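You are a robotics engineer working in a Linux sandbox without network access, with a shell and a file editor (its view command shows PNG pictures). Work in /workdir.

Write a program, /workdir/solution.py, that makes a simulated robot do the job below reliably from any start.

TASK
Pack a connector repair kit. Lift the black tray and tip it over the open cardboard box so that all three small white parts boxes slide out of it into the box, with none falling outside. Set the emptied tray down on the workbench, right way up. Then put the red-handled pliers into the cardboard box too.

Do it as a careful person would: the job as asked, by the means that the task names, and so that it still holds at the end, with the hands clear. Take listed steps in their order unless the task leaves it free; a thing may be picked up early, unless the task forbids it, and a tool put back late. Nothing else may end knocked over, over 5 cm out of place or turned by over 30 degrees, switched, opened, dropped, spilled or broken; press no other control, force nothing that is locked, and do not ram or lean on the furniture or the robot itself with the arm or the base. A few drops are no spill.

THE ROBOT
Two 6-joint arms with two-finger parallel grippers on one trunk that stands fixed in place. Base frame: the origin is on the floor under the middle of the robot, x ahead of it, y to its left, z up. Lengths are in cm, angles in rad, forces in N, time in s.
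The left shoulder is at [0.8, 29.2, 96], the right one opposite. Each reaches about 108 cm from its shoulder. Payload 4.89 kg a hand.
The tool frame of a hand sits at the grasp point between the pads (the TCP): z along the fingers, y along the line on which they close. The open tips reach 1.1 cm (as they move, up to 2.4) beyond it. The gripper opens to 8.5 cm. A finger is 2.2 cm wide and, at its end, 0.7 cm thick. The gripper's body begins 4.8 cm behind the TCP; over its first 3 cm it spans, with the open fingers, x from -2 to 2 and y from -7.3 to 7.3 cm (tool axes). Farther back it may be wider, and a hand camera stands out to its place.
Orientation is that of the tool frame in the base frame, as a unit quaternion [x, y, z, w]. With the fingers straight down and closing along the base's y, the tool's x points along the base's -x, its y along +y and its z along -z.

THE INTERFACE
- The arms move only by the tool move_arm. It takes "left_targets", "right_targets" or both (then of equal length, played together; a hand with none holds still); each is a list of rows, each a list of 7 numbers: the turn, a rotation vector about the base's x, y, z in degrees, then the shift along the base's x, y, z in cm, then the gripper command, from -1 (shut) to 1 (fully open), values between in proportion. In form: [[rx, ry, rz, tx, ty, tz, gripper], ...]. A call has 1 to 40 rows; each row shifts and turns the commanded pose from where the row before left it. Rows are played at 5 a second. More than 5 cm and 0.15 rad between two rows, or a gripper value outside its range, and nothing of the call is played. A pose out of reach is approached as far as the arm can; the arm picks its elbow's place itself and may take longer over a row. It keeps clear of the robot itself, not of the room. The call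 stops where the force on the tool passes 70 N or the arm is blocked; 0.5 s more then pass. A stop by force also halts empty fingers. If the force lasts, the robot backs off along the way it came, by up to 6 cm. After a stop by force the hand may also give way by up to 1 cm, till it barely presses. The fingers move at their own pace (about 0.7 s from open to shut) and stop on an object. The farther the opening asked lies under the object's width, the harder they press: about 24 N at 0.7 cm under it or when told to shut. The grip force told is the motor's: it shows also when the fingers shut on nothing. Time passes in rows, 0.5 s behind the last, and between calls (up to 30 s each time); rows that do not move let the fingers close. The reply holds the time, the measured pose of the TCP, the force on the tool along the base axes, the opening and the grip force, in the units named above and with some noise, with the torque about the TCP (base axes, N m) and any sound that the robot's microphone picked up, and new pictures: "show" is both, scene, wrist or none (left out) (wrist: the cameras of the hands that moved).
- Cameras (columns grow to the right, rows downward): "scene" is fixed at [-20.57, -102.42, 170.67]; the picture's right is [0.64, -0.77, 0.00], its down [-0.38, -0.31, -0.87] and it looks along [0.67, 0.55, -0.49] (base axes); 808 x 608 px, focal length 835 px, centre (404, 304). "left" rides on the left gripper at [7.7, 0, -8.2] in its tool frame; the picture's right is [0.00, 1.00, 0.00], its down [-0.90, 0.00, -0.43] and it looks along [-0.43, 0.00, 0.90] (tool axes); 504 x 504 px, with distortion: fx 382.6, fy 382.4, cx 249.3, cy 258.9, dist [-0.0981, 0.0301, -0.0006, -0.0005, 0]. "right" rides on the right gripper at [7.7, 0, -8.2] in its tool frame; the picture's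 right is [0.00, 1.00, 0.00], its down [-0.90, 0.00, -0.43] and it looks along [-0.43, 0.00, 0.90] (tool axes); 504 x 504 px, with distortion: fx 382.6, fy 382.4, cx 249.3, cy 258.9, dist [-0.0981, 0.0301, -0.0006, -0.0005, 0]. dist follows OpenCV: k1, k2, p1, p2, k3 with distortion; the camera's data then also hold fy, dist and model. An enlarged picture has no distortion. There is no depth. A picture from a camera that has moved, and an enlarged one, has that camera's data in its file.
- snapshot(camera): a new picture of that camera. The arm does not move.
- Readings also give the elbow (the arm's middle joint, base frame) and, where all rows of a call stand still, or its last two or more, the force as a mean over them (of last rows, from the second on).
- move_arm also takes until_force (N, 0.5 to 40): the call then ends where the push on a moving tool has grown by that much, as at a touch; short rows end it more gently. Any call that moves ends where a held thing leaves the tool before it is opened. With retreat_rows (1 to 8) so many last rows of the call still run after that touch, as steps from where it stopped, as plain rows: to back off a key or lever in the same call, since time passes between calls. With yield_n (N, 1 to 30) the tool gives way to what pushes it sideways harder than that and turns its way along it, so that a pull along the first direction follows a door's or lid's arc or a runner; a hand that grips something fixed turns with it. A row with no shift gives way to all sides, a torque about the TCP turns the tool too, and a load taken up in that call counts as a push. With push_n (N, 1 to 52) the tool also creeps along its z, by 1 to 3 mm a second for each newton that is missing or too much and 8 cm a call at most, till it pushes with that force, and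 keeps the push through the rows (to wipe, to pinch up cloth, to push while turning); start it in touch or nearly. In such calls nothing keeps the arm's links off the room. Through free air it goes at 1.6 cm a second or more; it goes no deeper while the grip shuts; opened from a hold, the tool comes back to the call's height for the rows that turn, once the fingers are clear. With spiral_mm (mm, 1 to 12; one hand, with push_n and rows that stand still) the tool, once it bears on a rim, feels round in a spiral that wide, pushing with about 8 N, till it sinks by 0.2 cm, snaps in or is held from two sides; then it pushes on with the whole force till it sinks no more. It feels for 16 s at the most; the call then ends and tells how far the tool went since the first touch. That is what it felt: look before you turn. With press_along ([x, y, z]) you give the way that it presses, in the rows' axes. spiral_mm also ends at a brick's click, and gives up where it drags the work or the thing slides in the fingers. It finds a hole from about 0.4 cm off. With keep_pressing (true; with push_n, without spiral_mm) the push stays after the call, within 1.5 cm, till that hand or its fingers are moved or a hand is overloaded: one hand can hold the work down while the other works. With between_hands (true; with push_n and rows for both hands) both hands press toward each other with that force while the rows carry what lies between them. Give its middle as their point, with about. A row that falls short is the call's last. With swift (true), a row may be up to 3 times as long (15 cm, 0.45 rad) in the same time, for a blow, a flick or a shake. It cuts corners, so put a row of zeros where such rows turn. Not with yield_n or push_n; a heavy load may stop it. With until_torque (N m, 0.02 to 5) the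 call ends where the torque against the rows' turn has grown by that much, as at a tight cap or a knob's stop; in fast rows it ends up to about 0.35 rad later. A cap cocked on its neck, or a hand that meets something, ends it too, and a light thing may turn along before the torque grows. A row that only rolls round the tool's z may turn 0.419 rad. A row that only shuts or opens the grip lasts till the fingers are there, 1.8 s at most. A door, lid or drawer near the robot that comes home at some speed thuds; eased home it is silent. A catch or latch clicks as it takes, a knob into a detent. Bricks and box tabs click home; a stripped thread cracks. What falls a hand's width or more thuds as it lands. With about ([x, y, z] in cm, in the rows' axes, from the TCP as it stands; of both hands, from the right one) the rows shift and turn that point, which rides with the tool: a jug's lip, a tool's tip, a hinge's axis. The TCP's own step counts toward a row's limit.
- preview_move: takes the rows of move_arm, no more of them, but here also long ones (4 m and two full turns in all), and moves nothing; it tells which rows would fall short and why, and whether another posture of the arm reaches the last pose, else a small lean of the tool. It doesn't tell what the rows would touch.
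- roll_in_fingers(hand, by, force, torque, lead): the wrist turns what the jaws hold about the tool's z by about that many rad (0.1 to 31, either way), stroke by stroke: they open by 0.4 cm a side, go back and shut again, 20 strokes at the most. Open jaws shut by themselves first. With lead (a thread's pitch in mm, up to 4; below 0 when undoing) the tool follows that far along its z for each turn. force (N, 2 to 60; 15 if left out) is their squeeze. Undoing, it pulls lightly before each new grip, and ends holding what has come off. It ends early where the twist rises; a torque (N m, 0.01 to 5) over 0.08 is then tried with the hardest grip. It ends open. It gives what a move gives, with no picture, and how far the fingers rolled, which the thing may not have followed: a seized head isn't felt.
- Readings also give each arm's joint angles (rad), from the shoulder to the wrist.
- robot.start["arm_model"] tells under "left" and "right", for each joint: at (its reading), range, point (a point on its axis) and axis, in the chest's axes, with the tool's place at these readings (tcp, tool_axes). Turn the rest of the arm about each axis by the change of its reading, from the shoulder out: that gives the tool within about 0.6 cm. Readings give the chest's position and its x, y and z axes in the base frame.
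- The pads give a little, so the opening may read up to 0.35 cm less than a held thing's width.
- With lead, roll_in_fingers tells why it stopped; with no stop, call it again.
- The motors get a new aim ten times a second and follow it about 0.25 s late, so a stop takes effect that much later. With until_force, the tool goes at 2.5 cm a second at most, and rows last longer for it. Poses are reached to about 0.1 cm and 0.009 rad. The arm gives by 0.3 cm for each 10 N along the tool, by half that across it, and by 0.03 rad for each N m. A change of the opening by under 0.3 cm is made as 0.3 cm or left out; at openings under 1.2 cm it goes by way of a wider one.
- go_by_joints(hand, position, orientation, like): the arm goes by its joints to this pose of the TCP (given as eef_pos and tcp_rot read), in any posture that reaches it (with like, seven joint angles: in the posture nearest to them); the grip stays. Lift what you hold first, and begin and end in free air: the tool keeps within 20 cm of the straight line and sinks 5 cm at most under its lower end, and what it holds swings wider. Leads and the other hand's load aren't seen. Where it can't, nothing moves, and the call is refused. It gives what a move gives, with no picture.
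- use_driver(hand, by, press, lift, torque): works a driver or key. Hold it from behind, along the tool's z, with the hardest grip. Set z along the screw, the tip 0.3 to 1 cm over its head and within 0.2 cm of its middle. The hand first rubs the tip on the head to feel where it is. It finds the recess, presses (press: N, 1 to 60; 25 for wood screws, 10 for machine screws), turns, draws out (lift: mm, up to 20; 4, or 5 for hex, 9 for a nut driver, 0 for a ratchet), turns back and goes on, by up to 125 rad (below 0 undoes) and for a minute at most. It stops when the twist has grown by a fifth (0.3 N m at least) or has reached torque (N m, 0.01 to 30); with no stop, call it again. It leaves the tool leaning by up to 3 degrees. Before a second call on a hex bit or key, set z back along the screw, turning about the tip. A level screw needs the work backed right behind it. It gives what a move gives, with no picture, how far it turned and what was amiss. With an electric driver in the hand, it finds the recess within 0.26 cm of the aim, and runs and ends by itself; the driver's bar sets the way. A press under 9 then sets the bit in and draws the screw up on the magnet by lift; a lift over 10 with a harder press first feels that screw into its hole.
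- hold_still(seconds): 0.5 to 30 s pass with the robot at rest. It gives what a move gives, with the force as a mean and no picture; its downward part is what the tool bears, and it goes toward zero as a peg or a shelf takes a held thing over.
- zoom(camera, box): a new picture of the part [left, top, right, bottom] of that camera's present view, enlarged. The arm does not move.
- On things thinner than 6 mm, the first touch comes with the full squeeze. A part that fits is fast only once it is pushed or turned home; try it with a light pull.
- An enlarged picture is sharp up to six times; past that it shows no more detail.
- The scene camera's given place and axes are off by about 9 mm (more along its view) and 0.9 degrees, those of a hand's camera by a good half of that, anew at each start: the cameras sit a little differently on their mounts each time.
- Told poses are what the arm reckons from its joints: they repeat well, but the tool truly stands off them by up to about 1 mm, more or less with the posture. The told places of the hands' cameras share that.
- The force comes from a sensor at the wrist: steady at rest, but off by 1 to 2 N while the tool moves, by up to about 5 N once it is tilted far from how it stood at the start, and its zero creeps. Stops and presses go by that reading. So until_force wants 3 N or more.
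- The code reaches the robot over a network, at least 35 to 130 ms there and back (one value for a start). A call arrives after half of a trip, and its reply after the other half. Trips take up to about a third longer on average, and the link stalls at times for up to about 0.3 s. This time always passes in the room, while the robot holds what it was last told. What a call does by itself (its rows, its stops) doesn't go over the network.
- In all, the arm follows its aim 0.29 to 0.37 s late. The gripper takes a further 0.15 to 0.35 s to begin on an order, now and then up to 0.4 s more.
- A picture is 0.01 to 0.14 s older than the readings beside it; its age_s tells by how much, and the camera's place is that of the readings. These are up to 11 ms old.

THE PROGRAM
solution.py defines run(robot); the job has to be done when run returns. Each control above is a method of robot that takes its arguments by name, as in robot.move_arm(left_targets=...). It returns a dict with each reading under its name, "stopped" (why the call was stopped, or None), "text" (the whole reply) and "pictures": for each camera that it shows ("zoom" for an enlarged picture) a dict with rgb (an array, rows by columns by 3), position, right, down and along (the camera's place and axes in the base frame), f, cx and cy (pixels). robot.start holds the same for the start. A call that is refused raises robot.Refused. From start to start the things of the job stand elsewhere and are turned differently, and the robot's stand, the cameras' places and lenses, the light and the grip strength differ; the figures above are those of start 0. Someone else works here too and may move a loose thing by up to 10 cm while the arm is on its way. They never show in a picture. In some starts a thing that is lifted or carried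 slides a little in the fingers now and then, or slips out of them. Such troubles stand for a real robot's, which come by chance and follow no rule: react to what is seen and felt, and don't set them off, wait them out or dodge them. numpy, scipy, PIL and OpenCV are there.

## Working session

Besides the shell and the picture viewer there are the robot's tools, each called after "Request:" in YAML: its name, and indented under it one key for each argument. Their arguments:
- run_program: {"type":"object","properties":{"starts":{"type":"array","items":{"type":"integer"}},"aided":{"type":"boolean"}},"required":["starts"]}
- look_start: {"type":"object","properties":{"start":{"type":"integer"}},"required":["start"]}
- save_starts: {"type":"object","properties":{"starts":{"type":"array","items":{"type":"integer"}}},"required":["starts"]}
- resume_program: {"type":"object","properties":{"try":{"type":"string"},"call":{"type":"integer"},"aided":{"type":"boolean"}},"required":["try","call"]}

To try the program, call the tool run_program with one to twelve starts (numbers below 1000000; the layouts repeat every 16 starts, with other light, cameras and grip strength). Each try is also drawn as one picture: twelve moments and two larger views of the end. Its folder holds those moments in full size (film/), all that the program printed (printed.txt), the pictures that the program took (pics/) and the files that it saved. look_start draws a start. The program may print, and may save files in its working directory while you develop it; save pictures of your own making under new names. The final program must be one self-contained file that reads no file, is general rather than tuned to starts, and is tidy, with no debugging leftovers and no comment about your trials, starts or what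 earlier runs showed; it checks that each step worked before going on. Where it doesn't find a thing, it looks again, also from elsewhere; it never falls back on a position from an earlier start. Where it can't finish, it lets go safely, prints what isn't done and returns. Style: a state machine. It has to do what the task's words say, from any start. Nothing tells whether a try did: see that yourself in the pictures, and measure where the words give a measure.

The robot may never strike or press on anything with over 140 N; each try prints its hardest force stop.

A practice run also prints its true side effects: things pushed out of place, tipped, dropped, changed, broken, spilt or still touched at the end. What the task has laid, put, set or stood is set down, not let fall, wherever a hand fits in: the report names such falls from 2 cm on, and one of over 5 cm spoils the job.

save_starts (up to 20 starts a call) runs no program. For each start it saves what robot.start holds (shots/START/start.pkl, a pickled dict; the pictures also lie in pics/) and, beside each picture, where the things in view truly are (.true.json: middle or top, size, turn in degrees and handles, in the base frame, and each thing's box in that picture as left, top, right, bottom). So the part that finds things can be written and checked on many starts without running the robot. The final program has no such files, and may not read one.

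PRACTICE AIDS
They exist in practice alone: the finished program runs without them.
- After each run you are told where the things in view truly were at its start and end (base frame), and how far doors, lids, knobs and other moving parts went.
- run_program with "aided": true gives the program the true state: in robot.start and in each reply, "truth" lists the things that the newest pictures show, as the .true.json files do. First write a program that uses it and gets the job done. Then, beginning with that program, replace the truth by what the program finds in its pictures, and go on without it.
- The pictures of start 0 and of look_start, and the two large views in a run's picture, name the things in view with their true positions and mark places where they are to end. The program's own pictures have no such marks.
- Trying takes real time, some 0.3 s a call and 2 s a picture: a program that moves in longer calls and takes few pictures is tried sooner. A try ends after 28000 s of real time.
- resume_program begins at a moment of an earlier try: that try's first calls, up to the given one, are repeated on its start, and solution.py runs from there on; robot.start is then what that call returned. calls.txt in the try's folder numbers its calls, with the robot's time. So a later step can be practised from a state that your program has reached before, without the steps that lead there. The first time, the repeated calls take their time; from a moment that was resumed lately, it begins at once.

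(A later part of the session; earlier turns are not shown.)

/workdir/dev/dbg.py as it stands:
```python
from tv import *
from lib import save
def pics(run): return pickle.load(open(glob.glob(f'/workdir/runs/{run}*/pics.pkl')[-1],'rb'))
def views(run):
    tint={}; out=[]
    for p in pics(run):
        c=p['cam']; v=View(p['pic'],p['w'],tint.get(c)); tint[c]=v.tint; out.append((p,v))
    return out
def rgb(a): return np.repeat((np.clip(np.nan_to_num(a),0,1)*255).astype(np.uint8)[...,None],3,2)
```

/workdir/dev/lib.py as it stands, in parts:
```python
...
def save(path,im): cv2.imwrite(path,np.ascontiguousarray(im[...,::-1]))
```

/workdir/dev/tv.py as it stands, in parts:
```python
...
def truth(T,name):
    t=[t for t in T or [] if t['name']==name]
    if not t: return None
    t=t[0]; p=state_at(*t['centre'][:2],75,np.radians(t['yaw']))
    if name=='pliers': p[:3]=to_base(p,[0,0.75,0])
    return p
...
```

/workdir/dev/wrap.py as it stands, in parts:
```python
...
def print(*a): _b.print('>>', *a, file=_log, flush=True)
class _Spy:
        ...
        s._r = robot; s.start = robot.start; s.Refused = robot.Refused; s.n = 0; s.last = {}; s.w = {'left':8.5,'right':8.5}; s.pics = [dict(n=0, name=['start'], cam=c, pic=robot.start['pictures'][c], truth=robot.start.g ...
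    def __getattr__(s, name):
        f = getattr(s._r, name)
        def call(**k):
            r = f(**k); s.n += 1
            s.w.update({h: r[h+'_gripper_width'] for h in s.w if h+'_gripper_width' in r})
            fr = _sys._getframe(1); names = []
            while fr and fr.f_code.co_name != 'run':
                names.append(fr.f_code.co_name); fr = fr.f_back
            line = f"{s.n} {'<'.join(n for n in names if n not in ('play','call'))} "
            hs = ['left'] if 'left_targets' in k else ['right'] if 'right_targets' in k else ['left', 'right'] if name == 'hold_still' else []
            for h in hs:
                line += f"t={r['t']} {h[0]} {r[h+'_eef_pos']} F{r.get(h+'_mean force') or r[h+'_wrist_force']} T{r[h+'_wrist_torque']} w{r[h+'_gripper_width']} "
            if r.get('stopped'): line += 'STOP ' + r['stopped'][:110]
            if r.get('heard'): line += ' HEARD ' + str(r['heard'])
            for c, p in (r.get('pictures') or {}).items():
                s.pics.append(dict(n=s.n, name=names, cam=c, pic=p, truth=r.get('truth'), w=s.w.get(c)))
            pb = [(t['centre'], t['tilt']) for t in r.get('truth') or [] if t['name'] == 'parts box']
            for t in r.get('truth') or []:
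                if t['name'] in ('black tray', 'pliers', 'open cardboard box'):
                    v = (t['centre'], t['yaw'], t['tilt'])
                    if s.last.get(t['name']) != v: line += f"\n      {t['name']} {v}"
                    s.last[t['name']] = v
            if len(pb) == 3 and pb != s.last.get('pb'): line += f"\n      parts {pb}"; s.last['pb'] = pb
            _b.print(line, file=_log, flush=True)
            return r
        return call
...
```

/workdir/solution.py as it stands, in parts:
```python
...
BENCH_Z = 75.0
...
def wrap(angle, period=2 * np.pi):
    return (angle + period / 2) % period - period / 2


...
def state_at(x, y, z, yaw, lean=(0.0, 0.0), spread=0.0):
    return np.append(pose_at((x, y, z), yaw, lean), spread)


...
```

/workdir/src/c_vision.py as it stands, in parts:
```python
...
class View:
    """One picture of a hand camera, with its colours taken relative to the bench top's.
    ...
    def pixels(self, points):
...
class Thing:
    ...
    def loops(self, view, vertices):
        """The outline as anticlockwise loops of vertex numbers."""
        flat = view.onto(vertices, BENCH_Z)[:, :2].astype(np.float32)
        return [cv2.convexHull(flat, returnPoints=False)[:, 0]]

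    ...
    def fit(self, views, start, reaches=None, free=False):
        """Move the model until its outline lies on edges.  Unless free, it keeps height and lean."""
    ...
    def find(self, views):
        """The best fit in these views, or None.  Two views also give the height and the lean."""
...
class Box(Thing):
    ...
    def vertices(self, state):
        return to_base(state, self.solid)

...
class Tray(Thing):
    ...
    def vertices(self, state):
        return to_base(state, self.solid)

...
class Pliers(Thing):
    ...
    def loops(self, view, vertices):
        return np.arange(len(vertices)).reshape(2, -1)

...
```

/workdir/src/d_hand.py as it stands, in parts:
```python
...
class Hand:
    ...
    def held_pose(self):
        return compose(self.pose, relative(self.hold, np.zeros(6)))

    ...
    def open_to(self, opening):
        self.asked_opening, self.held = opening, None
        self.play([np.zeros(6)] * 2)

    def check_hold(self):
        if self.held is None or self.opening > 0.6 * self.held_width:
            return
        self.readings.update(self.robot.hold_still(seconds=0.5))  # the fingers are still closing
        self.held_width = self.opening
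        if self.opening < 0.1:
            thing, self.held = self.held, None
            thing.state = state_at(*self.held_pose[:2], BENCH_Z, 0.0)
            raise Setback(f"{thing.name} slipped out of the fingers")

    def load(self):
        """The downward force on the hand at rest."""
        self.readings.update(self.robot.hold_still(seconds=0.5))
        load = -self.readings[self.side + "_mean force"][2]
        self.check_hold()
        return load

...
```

```bash
cd /workdir; cat > dev/sum.py <<'EOF'
import sys,glob,re
for f in sorted(glob.glob(f'/workdir/runs/{sys.argv[1]}*/log.txt'),key=lambda f:int(f.split('start')[1].split('/')[0])):
    L=open(f).read().split('\n'); print('==',f.split('/')[-2], ' '.join(l[7:20] for l in L if l.startswith('>> dbg')))
    last=''
    for i,l in enumerate(L):
        if re.match(r'\d+ ',l): last=l.split()[0]
        if 'held thing left' in l or 'blocked' in l or '70 N' in l or 'INJECT' in l:
            print('  ',l[:95]); 
            for m in L[i+1:i+4]:
                if m.startswith('      '):
                    if 'parts' not in m: print(m[:130])
                else: break
        elif l.startswith('>>') and not re.match(r'>> (Done|dbg)',l): print('  ',last,l[:150])
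EOF
```

```text
(no output)
```

Request:
run_program:
  starts: [6,7,8,10,11,12,15,17,18,19]
  aided: true

```text
start 6: the program ran to its end; ended at 171 s after 101 calls; force stops 0; side effects: none; picture: runs/014_start6/film.png
truly, at the start (base frame, cm): black tray middle [72.0, 35.0, 76.5], turned -90.0 degrees; open cardboard box middle [73.7, -0.2, 83.0], turned -90.0 degrees; parts box middle [72.0, 41.5, 77.1], turned 0.0 degrees; parts box middle [72.0, 35.0, 77.1], turned 0.0 degrees; parts box middle [72.0, 28.5, 77.1], turned 0.0 degrees; workbench top [72.5, -22.0, 75.0], turned -90.0 degrees; pliers middle [72.6, -38.7, 75.8], turned -74.0 degrees
truly, at the end (base frame, cm): black tray middle [71.9, 35.3, 76.5], turned -90.0 degrees; open cardboard box middle [74.0, -0.2, 83.0], turned -90.0 degrees; parts box middle [72.5, 7.4, 77.3], turned -178.0 degrees; parts box middle [72.7, 0.9, 77.3], turned -176.0 degrees; parts box middle [71.1, -5.8, 77.3], turned 176.0 degrees; workbench top [72.5, -22.0, 75.0], turned -90.0 degrees; pliers middle [72.9, 0.4, 79.9], turned -105.0 degrees
truly, parts that move: water spray bottle trigger turns from 0 (shut) to 20 (open) degrees: -0 at the start, -0 to -0 on the way, -0 at the end; ferrule polisher power switch turns from 0 (shut) to 48 (open) degrees: -0 at the start, -0 to -0 on the way, -0 at the end; ferrule polisher start button slides from 0 (shut) to 3 (open) mm: -0 at the start, -0 to -0 on the way, -0 at the end; ferrule polisher time dial turns from 0 (shut) to 160 (open) degrees: 0 at the start, 0 to 0 on the way, 0 at the end; temperature controller heat dial turns from 0 (shut) to 240 (open) degrees: 80 at the start, 80 to 80 on the way, 80 at the end; temperature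 controller heater switch turns from 0 (shut) to 48 (open) degrees: -0 at the start, -0 to -0 on the way, -0 at the end; temperature controller power switch turns from 0 (shut) to 48 (open) degrees: -0 at the start, -0 to -0 on the way, -0 at the end; polisher platen turns from 0 (shut) to 360 (open) degrees: -0 at the start, -0 to -0 on the way, -0 at the end

start 7: the program ran to its end; ended at 163 s after 92 calls; force stops 0; side effects: none; picture: runs/014_start7/film.png
truly, at the start (base frame, cm): black tray middle [72.0, 30.0, 76.5], turned -90.0 degrees; open cardboard box middle [73.7, -5.2, 83.0], turned -90.0 degrees; parts box middle [72.0, 36.5, 77.1], turned 0.0 degrees; parts box middle [72.0, 30.0, 77.1], turned 0.0 degrees; parts box middle [72.0, 23.5, 77.1], turned 0.0 degrees; workbench top [72.5, -27.0, 75.0], turned -90.0 degrees; pliers middle [77.4, -34.2, 75.8], turned -177.0 degrees
truly, at the end (base frame, cm): black tray middle [72.3, 29.1, 76.5], turned -90.0 degrees; open cardboard box middle [73.9, -5.2, 83.0], turned -90.0 degrees; parts box middle [71.7, 0.3, 77.3], turned 179.0 degrees; parts box middle [72.9, -6.2, 77.3], turned 179.0 degrees; parts box middle [72.9, -12.7, 77.3], turned 178.0 degrees; workbench top [72.5, -27.0, 75.0], turned -90.0 degrees; pliers middle [74.7, -5.4, 79.9], turned 90.0 degrees
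truly, parts that move: water spray bottle trigger turns from 0 (shut) to 20 (open) degrees: -0 at the start, -0 to -0 on the way, -0 at the end; ferrule polisher power switch turns from 0 (shut) to 48 (open) degrees: -0 at the start, -0 to -0 on the way, -0 at the end; ferrule polisher start button slides from 0 (shut) to 3 (open) mm: -0 at the start, -0 to -0 on the way, -0 at the end; ferrule polisher time dial turns from 0 (shut) to 160 (open) degrees: 0 at the start, 0 to 0 on the way, 0 at the end; temperature controller heat dial turns from 0 (shut) to 240 (open) degrees: 80 at the start, 80 to 80 on the way, 80 at the end; temperature controller heater switch turns from 0 (shut) to 48 (open) degrees: -0 at the start, -0 to -0 on the way, -0 at the end; temperature controller power switch turns from 0 (shut) to 48 (open) degrees: -0 at the start, -0 to -0 on the way, -0 at the end; polisher platen turns from 0 (shut) to 360 (open) degrees: -0 at the start, -0 to -0 on the way, -0 at the end

start 8: the program ran to its end; ended at 126 s after 74 calls; force stops 0; side effects: none; picture: runs/014_start8/film.png
truly, at the start (base frame, cm): black tray middle [77.0, 30.0, 76.5], turned -90.0 degrees; open cardboard box middle [78.7, -5.2, 83.0], turned -90.0 degrees; parts box middle [77.0, 36.5, 77.1], turned 0.0 degrees; parts box middle [77.0, 30.0, 77.1], turned 0.0 degrees; parts box middle [77.0, 23.5, 77.1], turned 0.0 degrees; workbench top [77.5, -27.0, 75.0], turned -90.0 degrees; pliers middle [80.6, -49.1, 75.8], turned 159.0 degrees
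truly, at the end (base frame, cm): black tray middle [76.1, 30.0, 76.5], turned -91.0 degrees; open cardboard box middle [78.7, -5.2, 83.0], turned -90.0 degrees; parts box middle [77.8, 1.3, 77.3], turned -162.0 degrees; parts box middle [77.6, -5.0, 77.3], turned -162.0 degrees; parts box middle [75.9, -12.0, 77.3], turned -180.0 degrees; workbench top [77.5, -27.0, 75.0], turned -90.0 degrees; pliers middle [76.5, -6.3, 79.9], turned 91.0 degrees
truly, parts that move: ferrule polisher power switch turns from 0 (shut) to 48 (open) degrees: -0 at the start, -0 to -0 on the way, -0 at the end; ferrule polisher start button slides from 0 (shut) to 3 (open) mm: -0 at the start, -0 to -0 on the way, -0 at the end; temperature controller heat dial turns from 0 (shut) to 240 (open) degrees: 80 at the start, 80 to 80 on the way, 80 at the end; temperature controller heater switch turns from 0 (shut) to 48 (open) degrees: -0 at the start, -0 to -0 on the way, -0 at the end; temperature controller power switch turns from 0 (shut) to 48 (open) degrees: -0 at the start, -0 to -0 on the way, -0 at the end; ferrule polisher time dial turns from 0 (shut) to 160 (open) degrees: 0 at the start, 0 to 0 on the way, 0 at the end; polisher platen turns from 0 (shut) to 360 (open) degrees: -0 at the start, -0 to -0 on the way, -0 at the end; water spray bottle trigger turns from 0 (shut) to 20 (open) degrees: -0 at the start, -0 to -0 on the way, -0 at the end

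start 10: the program ran to its end; ended at 127 s after 74 calls; force stops 0; side effects: none; picture: runs/014_start10/film.png
truly, at the start (base frame, cm): black tray middle [72.0, 30.0, 76.5], turned -90.0 degrees; open cardboard box middle [73.7, -5.2, 83.0], turned -90.0 degrees; parts box middle [72.0, 36.5, 77.1], turned 0.0 degrees; parts box middle [72.0, 30.0, 77.1], turned 0.0 degrees; parts box middle [72.0, 23.5, 77.1], turned 0.0 degrees; workbench top [72.5, -27.0, 75.0], turned -90.0 degrees; pliers middle [72.7, -30.9, 75.8], turned -4.0 degrees
truly, at the end (base frame, cm): black tray middle [71.8, 29.8, 76.5], turned -90.0 degrees; open cardboard box middle [73.8, -5.2, 83.0], turned -90.0 degrees; parts box middle [73.0, 0.2, 77.3], turned 178.0 degrees; parts box middle [72.5, -6.9, 77.3], turned -179.0 degrees; parts box middle [72.2, -12.7, 77.3], turned 179.0 degrees; workbench top [72.5, -27.0, 75.0], turned -90.0 degrees; pliers middle [72.3, -5.5, 79.9], turned -92.0 degrees
truly, parts that move: water spray bottle trigger turns from 0 (shut) to 20 (open) degrees: -0 at the start, -0 to -0 on the way, -0 at the end; ferrule polisher power switch turns from 0 (shut) to 48 (open) degrees: -0 at the start, -0 to -0 on the way, -0 at the end; ferrule polisher start button slides from 0 (shut) to 3 (open) mm: -0 at the start, -0 to -0 on the way, -0 at the end; temperature controller heat dial turns from 0 (shut) to 240 (open) degrees: 80 at the start, 80 to 80 on the way, 80 at the end; temperature controller heater switch turns from 0 (shut) to 48 (open) degrees: -0 at the start, -0 to -0 on the way, -0 at the end; temperature controller power switch turns from 0 (shut) to 48 (open) degrees: -0 at the start, -0 to -0 on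 the way, -0 at the end; ferrule polisher time dial turns from 0 (shut) to 160 (open) degrees: 0 at the start, 0 to 0 on the way, 0 at the end; polisher platen turns from 0 (shut) to 360 (open) degrees: -0 at the start, -0 to -0 on the way, -0 at the end

start 11: the program ran to its end; ended at 130 s after 74 calls; force stops 0; side effects: none; picture: runs/014_start11/film.png
truly, at the start (base frame, cm): black tray middle [82.0, 25.0, 76.5], turned -90.0 degrees; open cardboard box middle [83.7, -10.2, 83.0], turned -90.0 degrees; parts box middle [82.0, 31.5, 77.1], turned 0.0 degrees; parts box middle [82.0, 25.0, 77.1], turned 0.0 degrees; parts box middle [82.0, 18.5, 77.1], turned 0.0 degrees; workbench top [82.5, -32.0, 75.0], turned -90.0 degrees; pliers middle [75.5, -33.4, 75.8], turned -28.0 degrees
truly, at the end (base frame, cm): black tray middle [82.6, 25.1, 76.5], turned -90.0 degrees; open cardboard box middle [83.7, -10.3, 83.0], turned -90.0 degrees; parts box middle [82.4, -5.4, 77.3], turned -179.0 degrees; parts box middle [82.5, -11.7, 77.3], turned -178.0 degrees; parts box middle [81.5, -18.1, 77.3], turned 174.0 degrees; workbench top [82.5, -32.0, 75.0], turned -90.0 degrees; pliers middle [82.5, -10.9, 79.9], turned -89.0 degrees
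truly, parts that move: ferrule polisher power switch turns from 0 (shut) to 48 (open) degrees: -0 at the start, -0 to -0 on the way, -0 at the end; temperature controller heat dial turns from 0 (shut) to 240 (open) degrees: 80 at the start, 80 to 80 on the way, 80 at the end; ferrule polisher start button slides from 0 (shut) to 3 (open) mm: -0 at the start, -0 to -0 on the way, -0 at the end; temperature controller heater switch turns from 0 (shut) to 48 (open) degrees: -0 at the start, -0 to -0 on the way, -0 at the end; temperature controller power switch turns from 0 (shut) to 48 (open) degrees: -0 at the start, -0 to -0 on the way, -0 at the end; ferrule polisher time dial turns from 0 (shut) to 160 (open) degrees: 0 at the start, 0 to 0 on the way, 0 at the end; water spray bottle trigger turns from 0 (shut) to 20 (open) degrees: -0 at the start, -0 to -0 on the way, -0 at the end; ultrasonic bath lid turns from 0 (shut) to 97 (open) degrees: -0 at the start, -0 to -0 on the way, -0 at the end

start 12: the program ran to its end; ended at 139 s after 75 calls; force stops 0; side effects: none; picture: runs/014_start12/film.png
truly, at the start (base frame, cm): black tray middle [82.0, 25.0, 76.5], turned -90.0 degrees; open cardboard box middle [83.7, -10.2, 83.0], turned -90.0 degrees; parts box middle [82.0, 31.5, 77.1], turned 0.0 degrees; parts box middle [82.0, 25.0, 77.1], turned 0.0 degrees; parts box middle [82.0, 18.5, 77.1], turned 0.0 degrees; workbench top [82.5, -32.0, 75.0], turned -90.0 degrees; pliers middle [83.8, -61.8, 75.8], turned 171.0 degrees
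truly, at the end (base frame, cm): black tray middle [82.1, 24.4, 76.5], turned -90.0 degrees; open cardboard box middle [82.6, -9.9, 83.0], turned -89.0 degrees; parts box middle [81.2, -5.6, 77.3], turned -173.0 degrees; parts box middle [81.4, -12.3, 77.3], turned -180.0 degrees; parts box middle [80.5, -18.1, 77.3], turned 174.0 degrees; workbench top [82.5, -32.0, 75.0], turned -90.0 degrees; pliers middle [82.4, -11.7, 79.9], turned 91.0 degrees
truly, parts that move: ferrule polisher power switch turns from 0 (shut) to 48 (open) degrees: -0 at the start, -0 to -0 on the way, -0 at the end; ferrule polisher start button slides from 0 (shut) to 3 (open) mm: -0 at the start, -0 to -0 on the way, -0 at the end; temperature controller heat dial turns from 0 (shut) to 240 (open) degrees: 80 at the start, 80 to 80 on the way, 80 at the end; temperature controller heater switch turns from 0 (shut) to 48 (open) degrees: -0 at the start, -0 to -0 on the way, -0 at the end; temperature controller power switch turns from 0 (shut) to 48 (open) degrees: -0 at the start, -0 to -0 on the way, -0 at the end; ferrule polisher time dial turns from 0 (shut) to 160 (open) degrees: 0 at the start, 0 to 0 on the way, 0 at the end; polisher platen turns from 0 (shut) to 360 (open) degrees: -0 at the start, -0 to -0 on the way, -0 at the end; water spray bottle trigger turns from 0 (shut) to 20 (open) degrees: -0 at the start, -0 to -0 on the way, -0 at the end

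start 15: the program ran to its end; ended at 172 s after 100 calls; force stops 0; side effects: none; picture: runs/014_start15/film.png
truly, at the start (base frame, cm): black tray middle [72.0, 30.0, 76.5], turned -90.0 degrees; open cardboard box middle [73.7, -5.2, 83.0], turned -90.0 degrees; parts box middle [72.0, 36.5, 77.1], turned 0.0 degrees; parts box middle [72.0, 30.0, 77.1], turned 0.0 degrees; parts box middle [72.0, 23.5, 77.1], turned 0.0 degrees; workbench top [72.5, -27.0, 75.0], turned -90.0 degrees; pliers middle [70.3, -31.0, 75.8], turned 117.0 degrees
truly, at the end (base frame, cm): black tray middle [72.6, 29.4, 76.5], turned -90.0 degrees; open cardboard box middle [73.0, -5.3, 83.0], turned -90.0 degrees; parts box middle [71.7, 0.4, 77.3], turned -180.0 degrees; parts box middle [72.8, -6.2, 77.3], turned -180.0 degrees; parts box middle [74.3, -15.4, 77.3], turned -179.0 degrees; workbench top [72.5, -27.0, 75.0], turned -90.0 degrees; pliers middle [75.0, -5.1, 79.9], turned 92.0 degrees
truly, parts that move: water spray bottle trigger turns from 0 (shut) to 20 (open) degrees: -0 at the start, -0 to -0 on the way, -0 at the end; ferrule polisher power switch turns from 0 (shut) to 48 (open) degrees: -0 at the start, -0 to -0 on the way, -0 at the end; temperature controller heat dial turns from 0 (shut) to 240 (open) degrees: 80 at the start, 80 to 80 on the way, 80 at the end; ferrule polisher start button slides from 0 (shut) to 3 (open) mm: -0 at the start, -0 to -0 on the way, -0 at the end; ferrule polisher time dial turns from 0 (shut) to 160 (open) degrees: 0 at the start, 0 to 0 on the way, 0 at the end; temperature controller heater switch turns from 0 (shut) to 48 (open) degrees: -0 at the start, -0 to -0 on the way,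 -0 at the end; temperature controller power switch turns from 0 (shut) to 48 (open) degrees: -0 at the start, -0 to -0 on the way, -0 at the end; polisher platen turns from 0 (shut) to 360 (open) degrees: -0 at the start, -0 to -0 on the way, -0 at the end

start 17: the program ran to its end; ended at 177 s after 108 calls; force stops 0; side effects: none; picture: runs/014_start17/film.png
truly, at the start (base frame, cm): black tray middle [82.0, 30.0, 76.5], turned -90.0 degrees; open cardboard box middle [83.7, -5.2, 83.0], turned -90.0 degrees; parts box middle [82.0, 36.5, 77.1], turned 0.0 degrees; parts box middle [82.0, 30.0, 77.1], turned 0.0 degrees; parts box middle [82.0, 23.5, 77.1], turned 0.0 degrees; workbench top [82.5, -27.0, 75.0], turned -90.0 degrees; pliers middle [81.9, -31.7, 75.8], turned 74.0 degrees
truly, at the end (base frame, cm): black tray middle [82.6, 29.3, 76.5], turned -90.0 degrees; open cardboard box middle [83.8, -5.2, 83.0], turned -90.0 degrees; parts box middle [81.9, 0.8, 77.3], turned -176.0 degrees; parts box middle [82.6, -5.6, 77.3], turned -171.0 degrees; parts box middle [84.2, -11.5, 77.3], turned -171.0 degrees; workbench top [82.5, -27.0, 75.0], turned -90.0 degrees; pliers middle [84.1, -4.4, 79.9], turned 106.0 degrees
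truly, parts that move: ferrule polisher power switch turns from 0 (shut) to 48 (open) degrees: -0 at the start, -0 to -0 on the way, -0 at the end; temperature controller heat dial turns from 0 (shut) to 240 (open) degrees: 80 at the start, 80 to 80 on the way, 80 at the end; ferrule polisher start button slides from 0 (shut) to 3 (open) mm: -0 at the start, -0 to -0 on the way, -0 at the end; temperature controller heater switch turns from 0 (shut) to 48 (open) degrees: -0 at the start, -0 to -0 on the way, -0 at the end; temperature controller power switch turns from 0 (shut) to 48 (open) degrees: -0 at the start, -0 to -0 on the way, -0 at the end; ferrule polisher time dial turns from 0 (shut) to 160 (open) degrees: 0 at the start, 0 to 0 on the way, 0 at the end; polisher platen turns from 0 (shut) to 360 (open) degrees: -0 at the start, -0 to -0 on the way, -0 at the end; water spray bottle trigger turns from 0 (shut) to 20 (open) degrees: -0 at the start, -0 to -0 on the way, -0 at the end

start 18: the program ran to its end; ended at 134 s after 74 calls; force stops 0; side effects: none; picture: runs/014_start18/film.png
truly, at the start (base frame, cm): black tray middle [77.0, 25.0, 76.5], turned -90.0 degrees; open cardboard box middle [78.7, -10.2, 83.0], turned -90.0 degrees; parts box middle [77.0, 31.5, 77.1], turned 0.0 degrees; parts box middle [77.0, 25.0, 77.1], turned 0.0 degrees; parts box middle [77.0, 18.5, 77.1], turned 0.0 degrees; workbench top [77.5, -32.0, 75.0], turned -90.0 degrees; pliers middle [81.4, -54.5, 75.8], turned 65.0 degrees
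truly, at the end (base frame, cm): black tray middle [76.8, 24.8, 76.5], turned -89.0 degrees; open cardboard box middle [78.9, -10.3, 83.0], turned -90.0 degrees; parts box middle [76.2, -5.0, 77.3], turned -170.0 degrees; parts box middle [77.3, -12.3, 77.3], turned 174.0 degrees; parts box middle [75.2, -17.7, 77.3], turned 176.0 degrees; workbench top [77.5, -32.0, 75.0], turned -90.0 degrees; pliers middle [77.7, -10.0, 79.8], turned 90.0 degrees
truly, parts that move: water spray bottle trigger turns from 0 (shut) to 20 (open) degrees: -0 at the start, -0 to -0 on the way, -0 at the end; ferrule polisher power switch turns from 0 (shut) to 48 (open) degrees: -0 at the start, -0 to -0 on the way, -0 at the end; ferrule polisher start button slides from 0 (shut) to 3 (open) mm: -0 at the start, -0 to -0 on the way, -0 at the end; temperature controller heat dial turns from 0 (shut) to 240 (open) degrees: 80 at the start, 80 to 80 on the way, 80 at the end; temperature controller heater switch turns from 0 (shut) to 48 (open) degrees: -0 at the start, -0 to -0 on the way, -0 at the end; temperature controller power switch turns from 0 (shut) to 48 (open) degrees: -0 at the start, -0 to -0 on the way, -0 at the end; ferrule polisher time dial turns from 0 (shut) to 160 (open) degrees: 0 at the start, 0 to 0 on the way, 0 at the end; polisher platen turns from 0 (shut) to 360 (open) degrees: -0 at the start, -0 to -0 on the way, -0 at the end

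start 19: the program ran to its end; ended at 133 s after 74 calls; force stops 0; side effects: none; picture: runs/014_start19/film.png
truly, at the start (base frame, cm): black tray middle [77.0, 30.0, 76.5], turned -90.0 degrees; open cardboard box middle [78.7, -5.2, 83.0], turned -90.0 degrees; parts box middle [77.0, 36.5, 77.1], turned 0.0 degrees; parts box middle [77.0, 30.0, 77.1], turned 0.0 degrees; parts box middle [77.0, 23.5, 77.1], turned 0.0 degrees; workbench top [77.5, -27.0, 75.0], turned -90.0 degrees; pliers middle [68.0, -52.0, 75.8], turned 114.0 degrees
truly, at the end (base frame, cm): black tray middle [77.4, 30.9, 76.5], turned -90.0 degrees; open cardboard box middle [78.8, -5.2, 83.0], turned -90.0 degrees; parts box middle [77.7, 1.0, 77.3], turned -171.0 degrees; parts box middle [76.8, -5.4, 77.3], turned 178.0 degrees; parts box middle [76.4, -10.9, 77.3], turned 178.0 degrees; workbench top [77.5, -27.0, 75.0], turned -90.0 degrees; pliers middle [77.2, -5.3, 79.9], turned 90.0 degrees
truly, parts that move: water spray bottle trigger turns from 0 (shut) to 20 (open) degrees: -0 at the start, -0 to -0 on the way, -0 at the end; ferrule polisher power switch turns from 0 (shut) to 48 (open) degrees: -0 at the start, -0 to -0 on the way, -0 at the end; temperature controller heat dial turns from 0 (shut) to 240 (open) degrees: 80 at the start, 80 to 80 on the way, 80 at the end; ferrule polisher start button slides from 0 (shut) to 3 (open) mm: -0 at the start, -0 to -0 on the way, -0 at the end; ferrule polisher time dial turns from 0 (shut) to 160 (open) degrees: 0 at the start, 0 to 0 on the way, 0 at the end; temperature controller heater switch turns from 0 (shut) to 48 (open) degrees: -0 at the start, -0 to -0 on the way, -0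 at the end; temperature controller power switch turns from 0 (shut) to 48 (open) degrees: -0 at the start, -0 to -0 on the way, -0 at the end; polisher platen turns from 0 (shut) to 360 (open) degrees: -0 at the start, -0 to -0 on the way, -0 at the end
```

```bash
cd /workdir; cp -r src dev/src_v2; python3 dev/sum.py 014
```

```text
== 014_start6 in box 3.2318 touch 3.67000
   52 >> grip_pliers: a close look did not show the pliers in the same place
   71 move<lay_pliers t=118.7 r [69.53, -31.07, 101.59] F[-0.9, -0.2, -0.6] T[0.02, -0.13, 0.01] w
      pliers ([68.4, -36.3, 76.2], -142.0, 177)
   72 >> lay_pliers: the pliers slipped out of the fingers
== 014_start7 in box 3.4742 touch 3.60999
   30 move<carry<set_tray_down t=55.0 l [79.59, 29.91, 91.26] F[0.2, -0.5, -0.3] T[0.07, 0.02, 0.0
      black tray ([72.4, 29.6, 76.5], -90.0, 0)
   31 >> set_tray_down: the tray slipped out of the fingers
== 014_start8 in box 3.2196 touch 3.57999
== 014_start10 in box 3.2530 touch 3.56999
== 014_start11 in box 3.1924 touch 3.62000
== 014_start12 in box 3.2439 touch 3.62000
== 014_start15 in box 3.1257 touch 3.64000
   24 move<take<pick_up<grip_tray t=32.8 l [79.07, 31.3, 81.08] F[0.1, 0.2, 0.1] T[-0.03, 0.02, -0
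      black tray ([71.8, 29.9, 76.5], -89.0, 0)
   25 >> grip_tray: the tray slipped out of the fingers
   68 >> grip_pliers: a close look did not show the pliers in the same place
== 014_start17 in box 3.3909 touch 3.61000
   25 >> grip_tray: the tray slipped out of the fingers
   26 move<travel<aim<look_from<locate<inspect_tray t=33.5 l [89.24, 31.15, 82.83] F[-0.1, 0.0, 0.
   >> inspect_tray: the left hand did not arrive (stopped in row 1 (left hand): the held thing lef
   78 move<lay_pliers t=124.0 r [80.86, -31.24, 97.01] F[-0.7, -0.3, 0.3] T[0.02, -0.09, 0.0] w0.0
      pliers ([80.5, -31.2, 75.8], 84.0, 1)
   79 >> lay_pliers: the pliers slipped out of the fingers
== 014_start18 in box 3.3121 touch 3.56000
== 014_start19 in box 3.2045 touch 3.59999
```

```bash
cd /workdir; grep -A4 -E '^(2[4-9]|3[0-2]) ' runs/014_start12/log.txt | cut -c1-170 | awk '!s[$0]++' | head -30; grep -A3 -E '^(2[4-7]) ' runs/014_start17/log.txt | cut -c1-250 | awk '!s[$0]++'
```

```text
24 move<take<pick_up<grip_tray t=36.1 l [89.1, 25.95, 81.07] F[-0.2, -0.2, -3.4] T[0.05, -0.22, -0.01] w0.27 
      black tray ([81.7, 24.9, 79.5], -90.0, 1)
      parts [([81.7, 31.4, 80.1], 1), ([81.7, 24.9, 80.1], 1), ([81.8, 18.4, 80.1], 1)]
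25 load<take<pick_up<grip_tray t=37.2 l [89.1, 25.95, 81.04] F[-0.06, -0.12, -2.97] T[0.05, -0.21, -0.01] w0.27 t=37.2 r [75.42, -36.27, 126.66] F[-0.36, -1.76, 0.33] T[0
      black tray ([81.7, 24.9, 79.4], -90.0, 1)
26 move<carry_tray t=45.2 l [86.87, -10.47, 116.58] F[-3.2, 1.5, 0.0] T[0.05, 0.38, -0.21] w0.27 
      black tray ([88.1, -11.5, 109.2], -90.0, 88)
      parts [([87.2, -5.1, 105.7], 88), ([87.3, -11.6, 105.8], 88), ([87.3, -18.0, 105.8], 88)]
27 look<box_has_moved<aim_tray 
      parts [([87.3, -5.1, 105.7], 88), ([87.3, -11.6, 105.8], 88), ([87.3, -18.0, 105.8], 88)]
28 move<tip_tray t=49.4 l [79.84, -10.5, 118.46] F[-1.7, 2.1, 0.9] T[0.18, 0.49, -0.26] w0.27  HEARD thud
      black tray ([84.6, -11.5, 112.7], -90.0, 118)
      open cardboard box ([82.6, -9.9, 83.0], -89.0, 0)
      parts [([81.2, -5.6, 77.3], 180), ([81.4, -12.3, 77.3], 180), ([80.5, -18.1, 77.3], 180)]
29 move<tip_tray t=52.2 l [88.59, -10.52, 113.92] F[-3.4, 1.0, 1.1] T[-0.05, 0.13, -0.12] w0.27 
      black tray ([86.9, -11.5, 106.6], -89.0, 65)
30 move<carry<set_tray_down t=57.9 l [89.44, 25.33, 83.08] F[-0.2, -0.2, -1.1] T[0.03, -0.13, 0.01] w0.27 
      black tray ([82.1, 24.3, 81.1], -90.0, 1)
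31 feel<lower<set_tray_down t=61.0 l [89.47, 25.41, 78.44] F[0.1, -1.4, 1.1] T[0.18, 0.03, -0.01] w0.27 STOP stopped in row 13 (left hand): the force on the tool changed 
      black tray ([82.1, 24.4, 76.5], -90.0, 0)
32 feel<lower<set_tray_down t=62.2 l [89.48, 25.37, 78.44] F[-0.1, -0.8, 1.3] T[-0.14, -0.02, -0.02] w0.27 STOP stopped in row 3 (left hand): the force on the tool change
33 open_to<let_go<set_tray_down t=63.8 l [89.49, 25.36, 78.42] F[0.2, -0.35, 0.46] T[0.02, 0.05, -0.01] w2.28 
34 move<let_go<set_tray_down t=65.6 l [89.39, 25.35, 83.43] F[0.0, -0.5, -0.6] T[0.07, -0.01, -0.02] w2.28 
35 move<travel<aim<look_from<locate<inspect_tray t=67.8 l [89.33, 25.36, 103.98] F[0.2, -0.3, -0.3] T[0.04, 0.03, -0.01] w2.28 
36 move<travel<aim<look_from<locate<inspect_tray t=71.6 l [84.12, 30.12, 107.21] F[1.2, -0.5, -0.7] T[0.05, 0.15, -0.03] w8.49 
24 move<take<pick_up<grip_tray t=31.8 l [89.28, 31.18, 80.98] F[0.1, 0.1, 0.0] T[-0.01, 0.03, -0.02] w0.0 
      black tray ([82.2, 29.9, 76.5], -89.0, 0)
      parts [([82.1, 36.4, 77.1], 0), ([82.1, 30.0, 77.1], 0), ([82.1, 23.5, 77.1], 0)]
25 check_hold<move<take<pick_up<grip_tray t=32.9 l [89.28, 31.18, 81.0] F[0.01, -0.1, 0.31] T[0.0, 0.0, -0.02] w0.0 t=32.9 r [75.76, -30.61, 126.73] F[-0.29, 0.3, 0.93] T[-0.12, 0.02, 0.03] w8.52 
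>> grip_tray: the tray slipped out of the fingers
26 move<travel<aim<look_from<locate<inspect_tray t=33.5 l [89.24, 31.15, 82.83] F[-0.1, 0.0, 0.0] T[0.01, -0.01, -0.01] w0.0 STOP stopped in row 1 (left hand): the held thing left the tool; the commanded pose is now the measured one
>> inspect_tray: the left hand did not arrive (stopped in row 1 (left hand): the held thing left the tool; the commanded pose is now the measured one)
27 move<travel<aim<look_from<locate<inspect_tray t=35.5 l [89.25, 31.16, 104.07] F[0.2, 0.0, 0.1] T[-0.01, 0.03, 0.01] w0.0 
28 move<travel<aim<look_from<locate<inspect_tray t=39.2 l [83.83, 35.83, 107.07] F[-0.6, -0.6, 0.6] T[0.11, -0.11, -0.03] w8.52 
29 look<look_from<locate<inspect_tray 
30 move<travel<aim<look_from<locate<inspect_tray t=40.7 l [83.34, 26.32, 107.27] F[0.5, 0.5, -0.1] T[-0.09, 0.06, 0.0] w8.52 
```

```bash
cd /workdir; for r in runs/01[0-4]*; do grep -H -E 'held thing left' $r/log.txt 2>/dev/null | cut -c1-200 | sed 's/F\[.*STOP//' ; done | cut -c1-170
```

```text
runs/010_start6/log.txt:23 move<tip_tray t=34.0 l [79.32, 34.5, 93.88]  stopped in row 6 (left hand): the held thing left the tool; the commanded pose 
runs/010_start6/log.txt:67 move<lay_pliers t=121.0 r [73.89, -39.15, 92.67]  stopped in row 5 (right hand): the held thing left the tool; the commande
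runs/010_start6/log.txt:82 move<lay_pliers t=145.3 r [73.81, -28.57, 102.05]  stopped in row 13 (right hand): the held thing left the tool; the commande
runs/010_start6/log.txt:92 move<grip_pliers t=163.6 r [78.21, -30.49, 80.4]  stopped in row 4 (right hand): the held thing left the tool; the comman
runs/010_start7/log.txt:21 move<tip_tray t=33.0 l [79.21, 30.36, 98.01]  stopped in row 8 (left hand): the held thing left the tool; the commanded pos
runs/011_start7/log.txt:33.1 [79.25, 30.57, 82.67] 0.0 25.9 [-0.4, -0.1, -0.8] [0.02, -0.07, -0.01] [([72.5, 29.9, 76.5], -90.0, 0)] stopped in row 1 (left hand): the hel
runs/012_start17/log.txt:29 move<set_tray_down t=55.3 l [89.31, 31.12, 81.03]  stopped in row 24 (left hand): the held thing left the tool; the commanded p
runs/012_start19/log.txt:21 move<tip_tray t=32.2 l [84.3, 29.07, 98.1]  stopped in row 8 (left hand): the held thing left the tool; the commanded pos
runs/012_start19/log.txt:64 move<lay_pliers t=117.9 r [66.88, -51.88, 89.72]  stopped in row 4 (right hand): the held thing left the tool; the commanded
runs/014_start15/log.txt:24 move<take<pick_up<grip_tray t=32.8 l [79.07, 31.3, 81.08]  stopped in row 4 (left hand): the held thing left the tool; the c
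runs/014_start17/log.txt:26 move<travel<aim<look_from<locate<inspect_tray t=33.5 l [89.24, 31.15, 82.83]  stopped in row 1 (left hand): the held thing 
runs/014_start17/log.txt:>> inspect_tray: the left hand did not arrive (stopped in row 1 (left hand): the held thing left the tool; the commanded pose is now the measured
runs/014_start17/log.txt:78 move<lay_pliers t=124.0 r [80.86, -31.24, 97.01]  stopped in row 7 (right hand): the held thing left the tool; the commanded
runs/014_start6/log.txt:71 move<lay_pliers t=118.7 r [69.53, -31.07, 101.59]  stopped in row 11 (right hand): the held thing left the tool; the comman
runs/014_start7/log.txt:30 move<carry<set_tray_down t=55.0 l [79.59, 29.91, 91.26]  stopped in row 20 (left hand): the held thing left the tool; the comm
```

```bash
cd /workdir/dev; cat > t1.py <<'EOF'
from dbg import *
ims=[]
for run in ['013_start0','013_start1']+[f'014_start{s}' for s in (6,7,8,10,11,12,15,17,18,19)]:
    V=views(run+'/..'+'/'+run) if 0 else None
    P=pickle.load(open(f'/workdir/runs/{run}/pics.pkl','rb')); tint={}; V=[]
    for p in P[:12]:
        c=p['cam']; v=View(p['pic'],p['w'],tint.get(c)); tint[c]=v.tint; V.append((p,v))
    two=[(p,v) for p,v in V if p['name'][:4]==['look','look_from','locate','inspect_tray']][:2]
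    close=[(p,v) for p,v in V if p['name'][:3]==['look','pick_up','grip_tray']][0]
    t=truth(close[0]['truth'],'black tray'); th=Tray()
    f=th.find([v for _,v in two]); f0=th.fit([v for _,v in two],f.state); ff=th.fit([v for _,v in two],t,free=True)
    c=th.fit([close[1]],f.state,(1.8,1,.6,.5))
    print(run,(f.state-t)[:2],'level',(f0.state-t)[:2],np.array(f0[1:]),'free',(ff.state-t)[:5],'close',(c.state-t)[:2],np.array(c[1:]))
    if len(ims)<3:
        v=close[1]; im=v.picture['rgb'].copy()
        for st,col in((t,(0,255,0)),(c.state,(255,0,0))):
            vs=th.vertices(st)
            for L in th.loops(v,vs):
                for a,b in zip(L,np.roll(L,-1)):
                    x,y=v.pixels(np.linspace(vs[a],vs[b],40))
                    for q in zip(x,y): cv2.circle(im,(int(round(q[0])),int(round(q[1]))),0,col,-1)
        ims.append(im)
save(np.hstack(ims),'/tmp/a.png') if 0 else cv2.imwrite('/tmp/a.png',np.hstack(ims)[...,::-1])
EOF
python3 t1.py
```

```text
013_start0 [-0.92 -0.12] level [-0.87 -0.15] [1. 1. 1.] free [-0.95 -0.12  0.84 -0.    0.01] close [0.   0.82] [1.   1.   0.41]
013_start1 [ 0.71 -0.6 ] level [ 0.74 -0.66] [0.99 0.97 1.  ] free [ 0.7  -0.59 -1.31 -0.01  0.04] close [-0.02 -0.69] [0.98 0.98 0.37]
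014_start6 [-0.16 -0.27] level [-0.16 -0.27] [1. 1. 1.] free [-0.16 -0.27 -0.86  0.    0.02] close [-0.04 -0.55] [1.   1.   0.38]
014_start7 [ 0.3  -0.15] level [ 0.3  -0.15] [1. 1. 1.] free [ 0.29 -0.14 -0.23 -0.    0.01] close [-0.03  0.7 ] [1.   1.   0.39]
014_start8 [-0.77 -0.02] level [-0.75 -0.02] [1. 1. 1.] free [-0.77 -0.02  0.05 -0.    0.02] close [-0.18  0.11] [1.   1.   0.39]
014_start10 [-0.18  0.27] level [-0.15  0.28] [1. 1. 1.] free [-0.17  0.27 -0.07  0.01  0.01] close [-0.3   0.37] [1.   1.   0.38]
014_start11 [0.59 0.42] level [0.59 0.42] [1. 1. 1.] free [ 0.59  0.42 -0.75  0.    0.01] close [-0.39  0.3 ] [1.   1.   0.36]
014_start12 [0.12 0.36] level [0.11 0.36] [1. 1. 1.] free [ 0.11  0.35  0.06  0.01 -0.  ] close [-0.27  0.96] [1.   1.   0.39]
014_start15 [0.65 0.45] level [0.65 0.45] [1. 1. 1.] free [ 0.66  0.44 -0.14  0.01  0.  ] close [-0.24  1.16] [1.   1.   0.38]
014_start17 [0.51 0.28] level [0.51 0.28] [1. 1. 1.] free [ 0.51  0.28 -0.18  0.01  0.01] close [-0.09  1.08] [1.   1.   0.38]
014_start18 [-0.28  0.54] level [-0.28  0.53] [1. 1. 1.] free [-0.28  0.54  0.09  0.01  0.01] close [-0.45  0.61] [1.   1.   0.37]
014_start19 [0.54 0.16] level [0.64 0.19] [1.   0.98 1.  ] free [ 0.54  0.15 -1.36  0.01  0.06] close [-0.08 -0.94] [1.   1.   0.35]
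```

View /tmp/a.png

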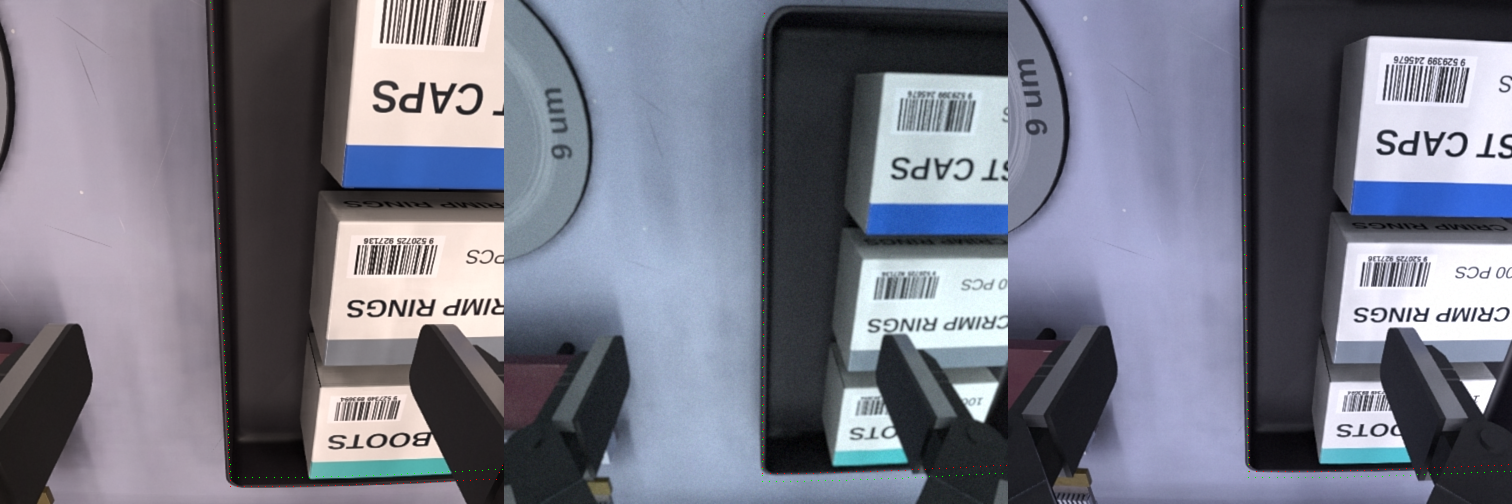

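```bash
cd /workdir; python3 - <<'EOF'
p='src/d_hand.py'; s=open(p).read()
s=s.replace("""            thing.state = state_at(*self.held_pose[:2], BENCH_Z, 0.0)
            raise""","""            thing.state = state_at(*self.held_pose[:2], BENCH_Z, 0.0)
            self.open_to(2.0)
            raise""")
open(p,'w').write(s)
p='dev/wrap.py'; s=open(p).read()
s=s.replace("""            r = f(**k); s.n += 1
""","""            r = s.inject(f, k) if name == 'move_arm' and INJECT else f(**k); s.n += 1
""")
s=s.replace("""    def __getattr__(s, name):""","""        s.rng = np.random.default_rng(int(abs(sum(robot.start['left_eef_pos'])) * 100)); s.left = int(s.rng.integers(*INJECT[1:3])) if INJECT else None
    def inject(s, f, k):
        key = INJECT[0] + '_targets'; rows = k.get(key)
        if rows is None or s.left is None or rows[0][6] > -1 or not 0.1 < s.w[INJECT[0]] < 6 or k.get('until_force'): return f(**k)
        if s.left >= len(rows):
            s.left -= len(rows); return f(**k)
        n, s.left = s.left, None
        grip = 2 * (s.w[INJECT[0]] + (1.0 if INJECT[0] == 'left' else 1.5)) / 8.5 - 1
        n = max(0, n - 3)
        rows = rows[:n] + [r[:6] + [grip] for r in (rows + [[0.] * 7] * 4)[n:n + 4]]
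        f(**{key: rows[:40]}); r = f(**{key: [[0.] * 6 + [-1.]] * 2}); r = dict(r); r['stopped'] = 'INJECT'
        return r
    def __getattr__(s, name):""")
open(p,'w').write(s)
EOF
cat > dev/build.sh <<'EOF'
#!/bin/bash
# build.sh            dev build;  build.sh final;  build.sh inject "('left',lo,hi)"
cd /workdir; cat src/[a-e]_*.py > solution.py
if [ "$1" = final ]; then sed -i '/print("dbg/d' solution.py; else cat dev/wrap.py >> solution.py; echo "INJECT = ${2:-None}" >> solution.py; fi
python3 -m py_compile solution.py && echo built
EOF
dev/build.sh inject "('left',5,45)"
```

```text
built
```

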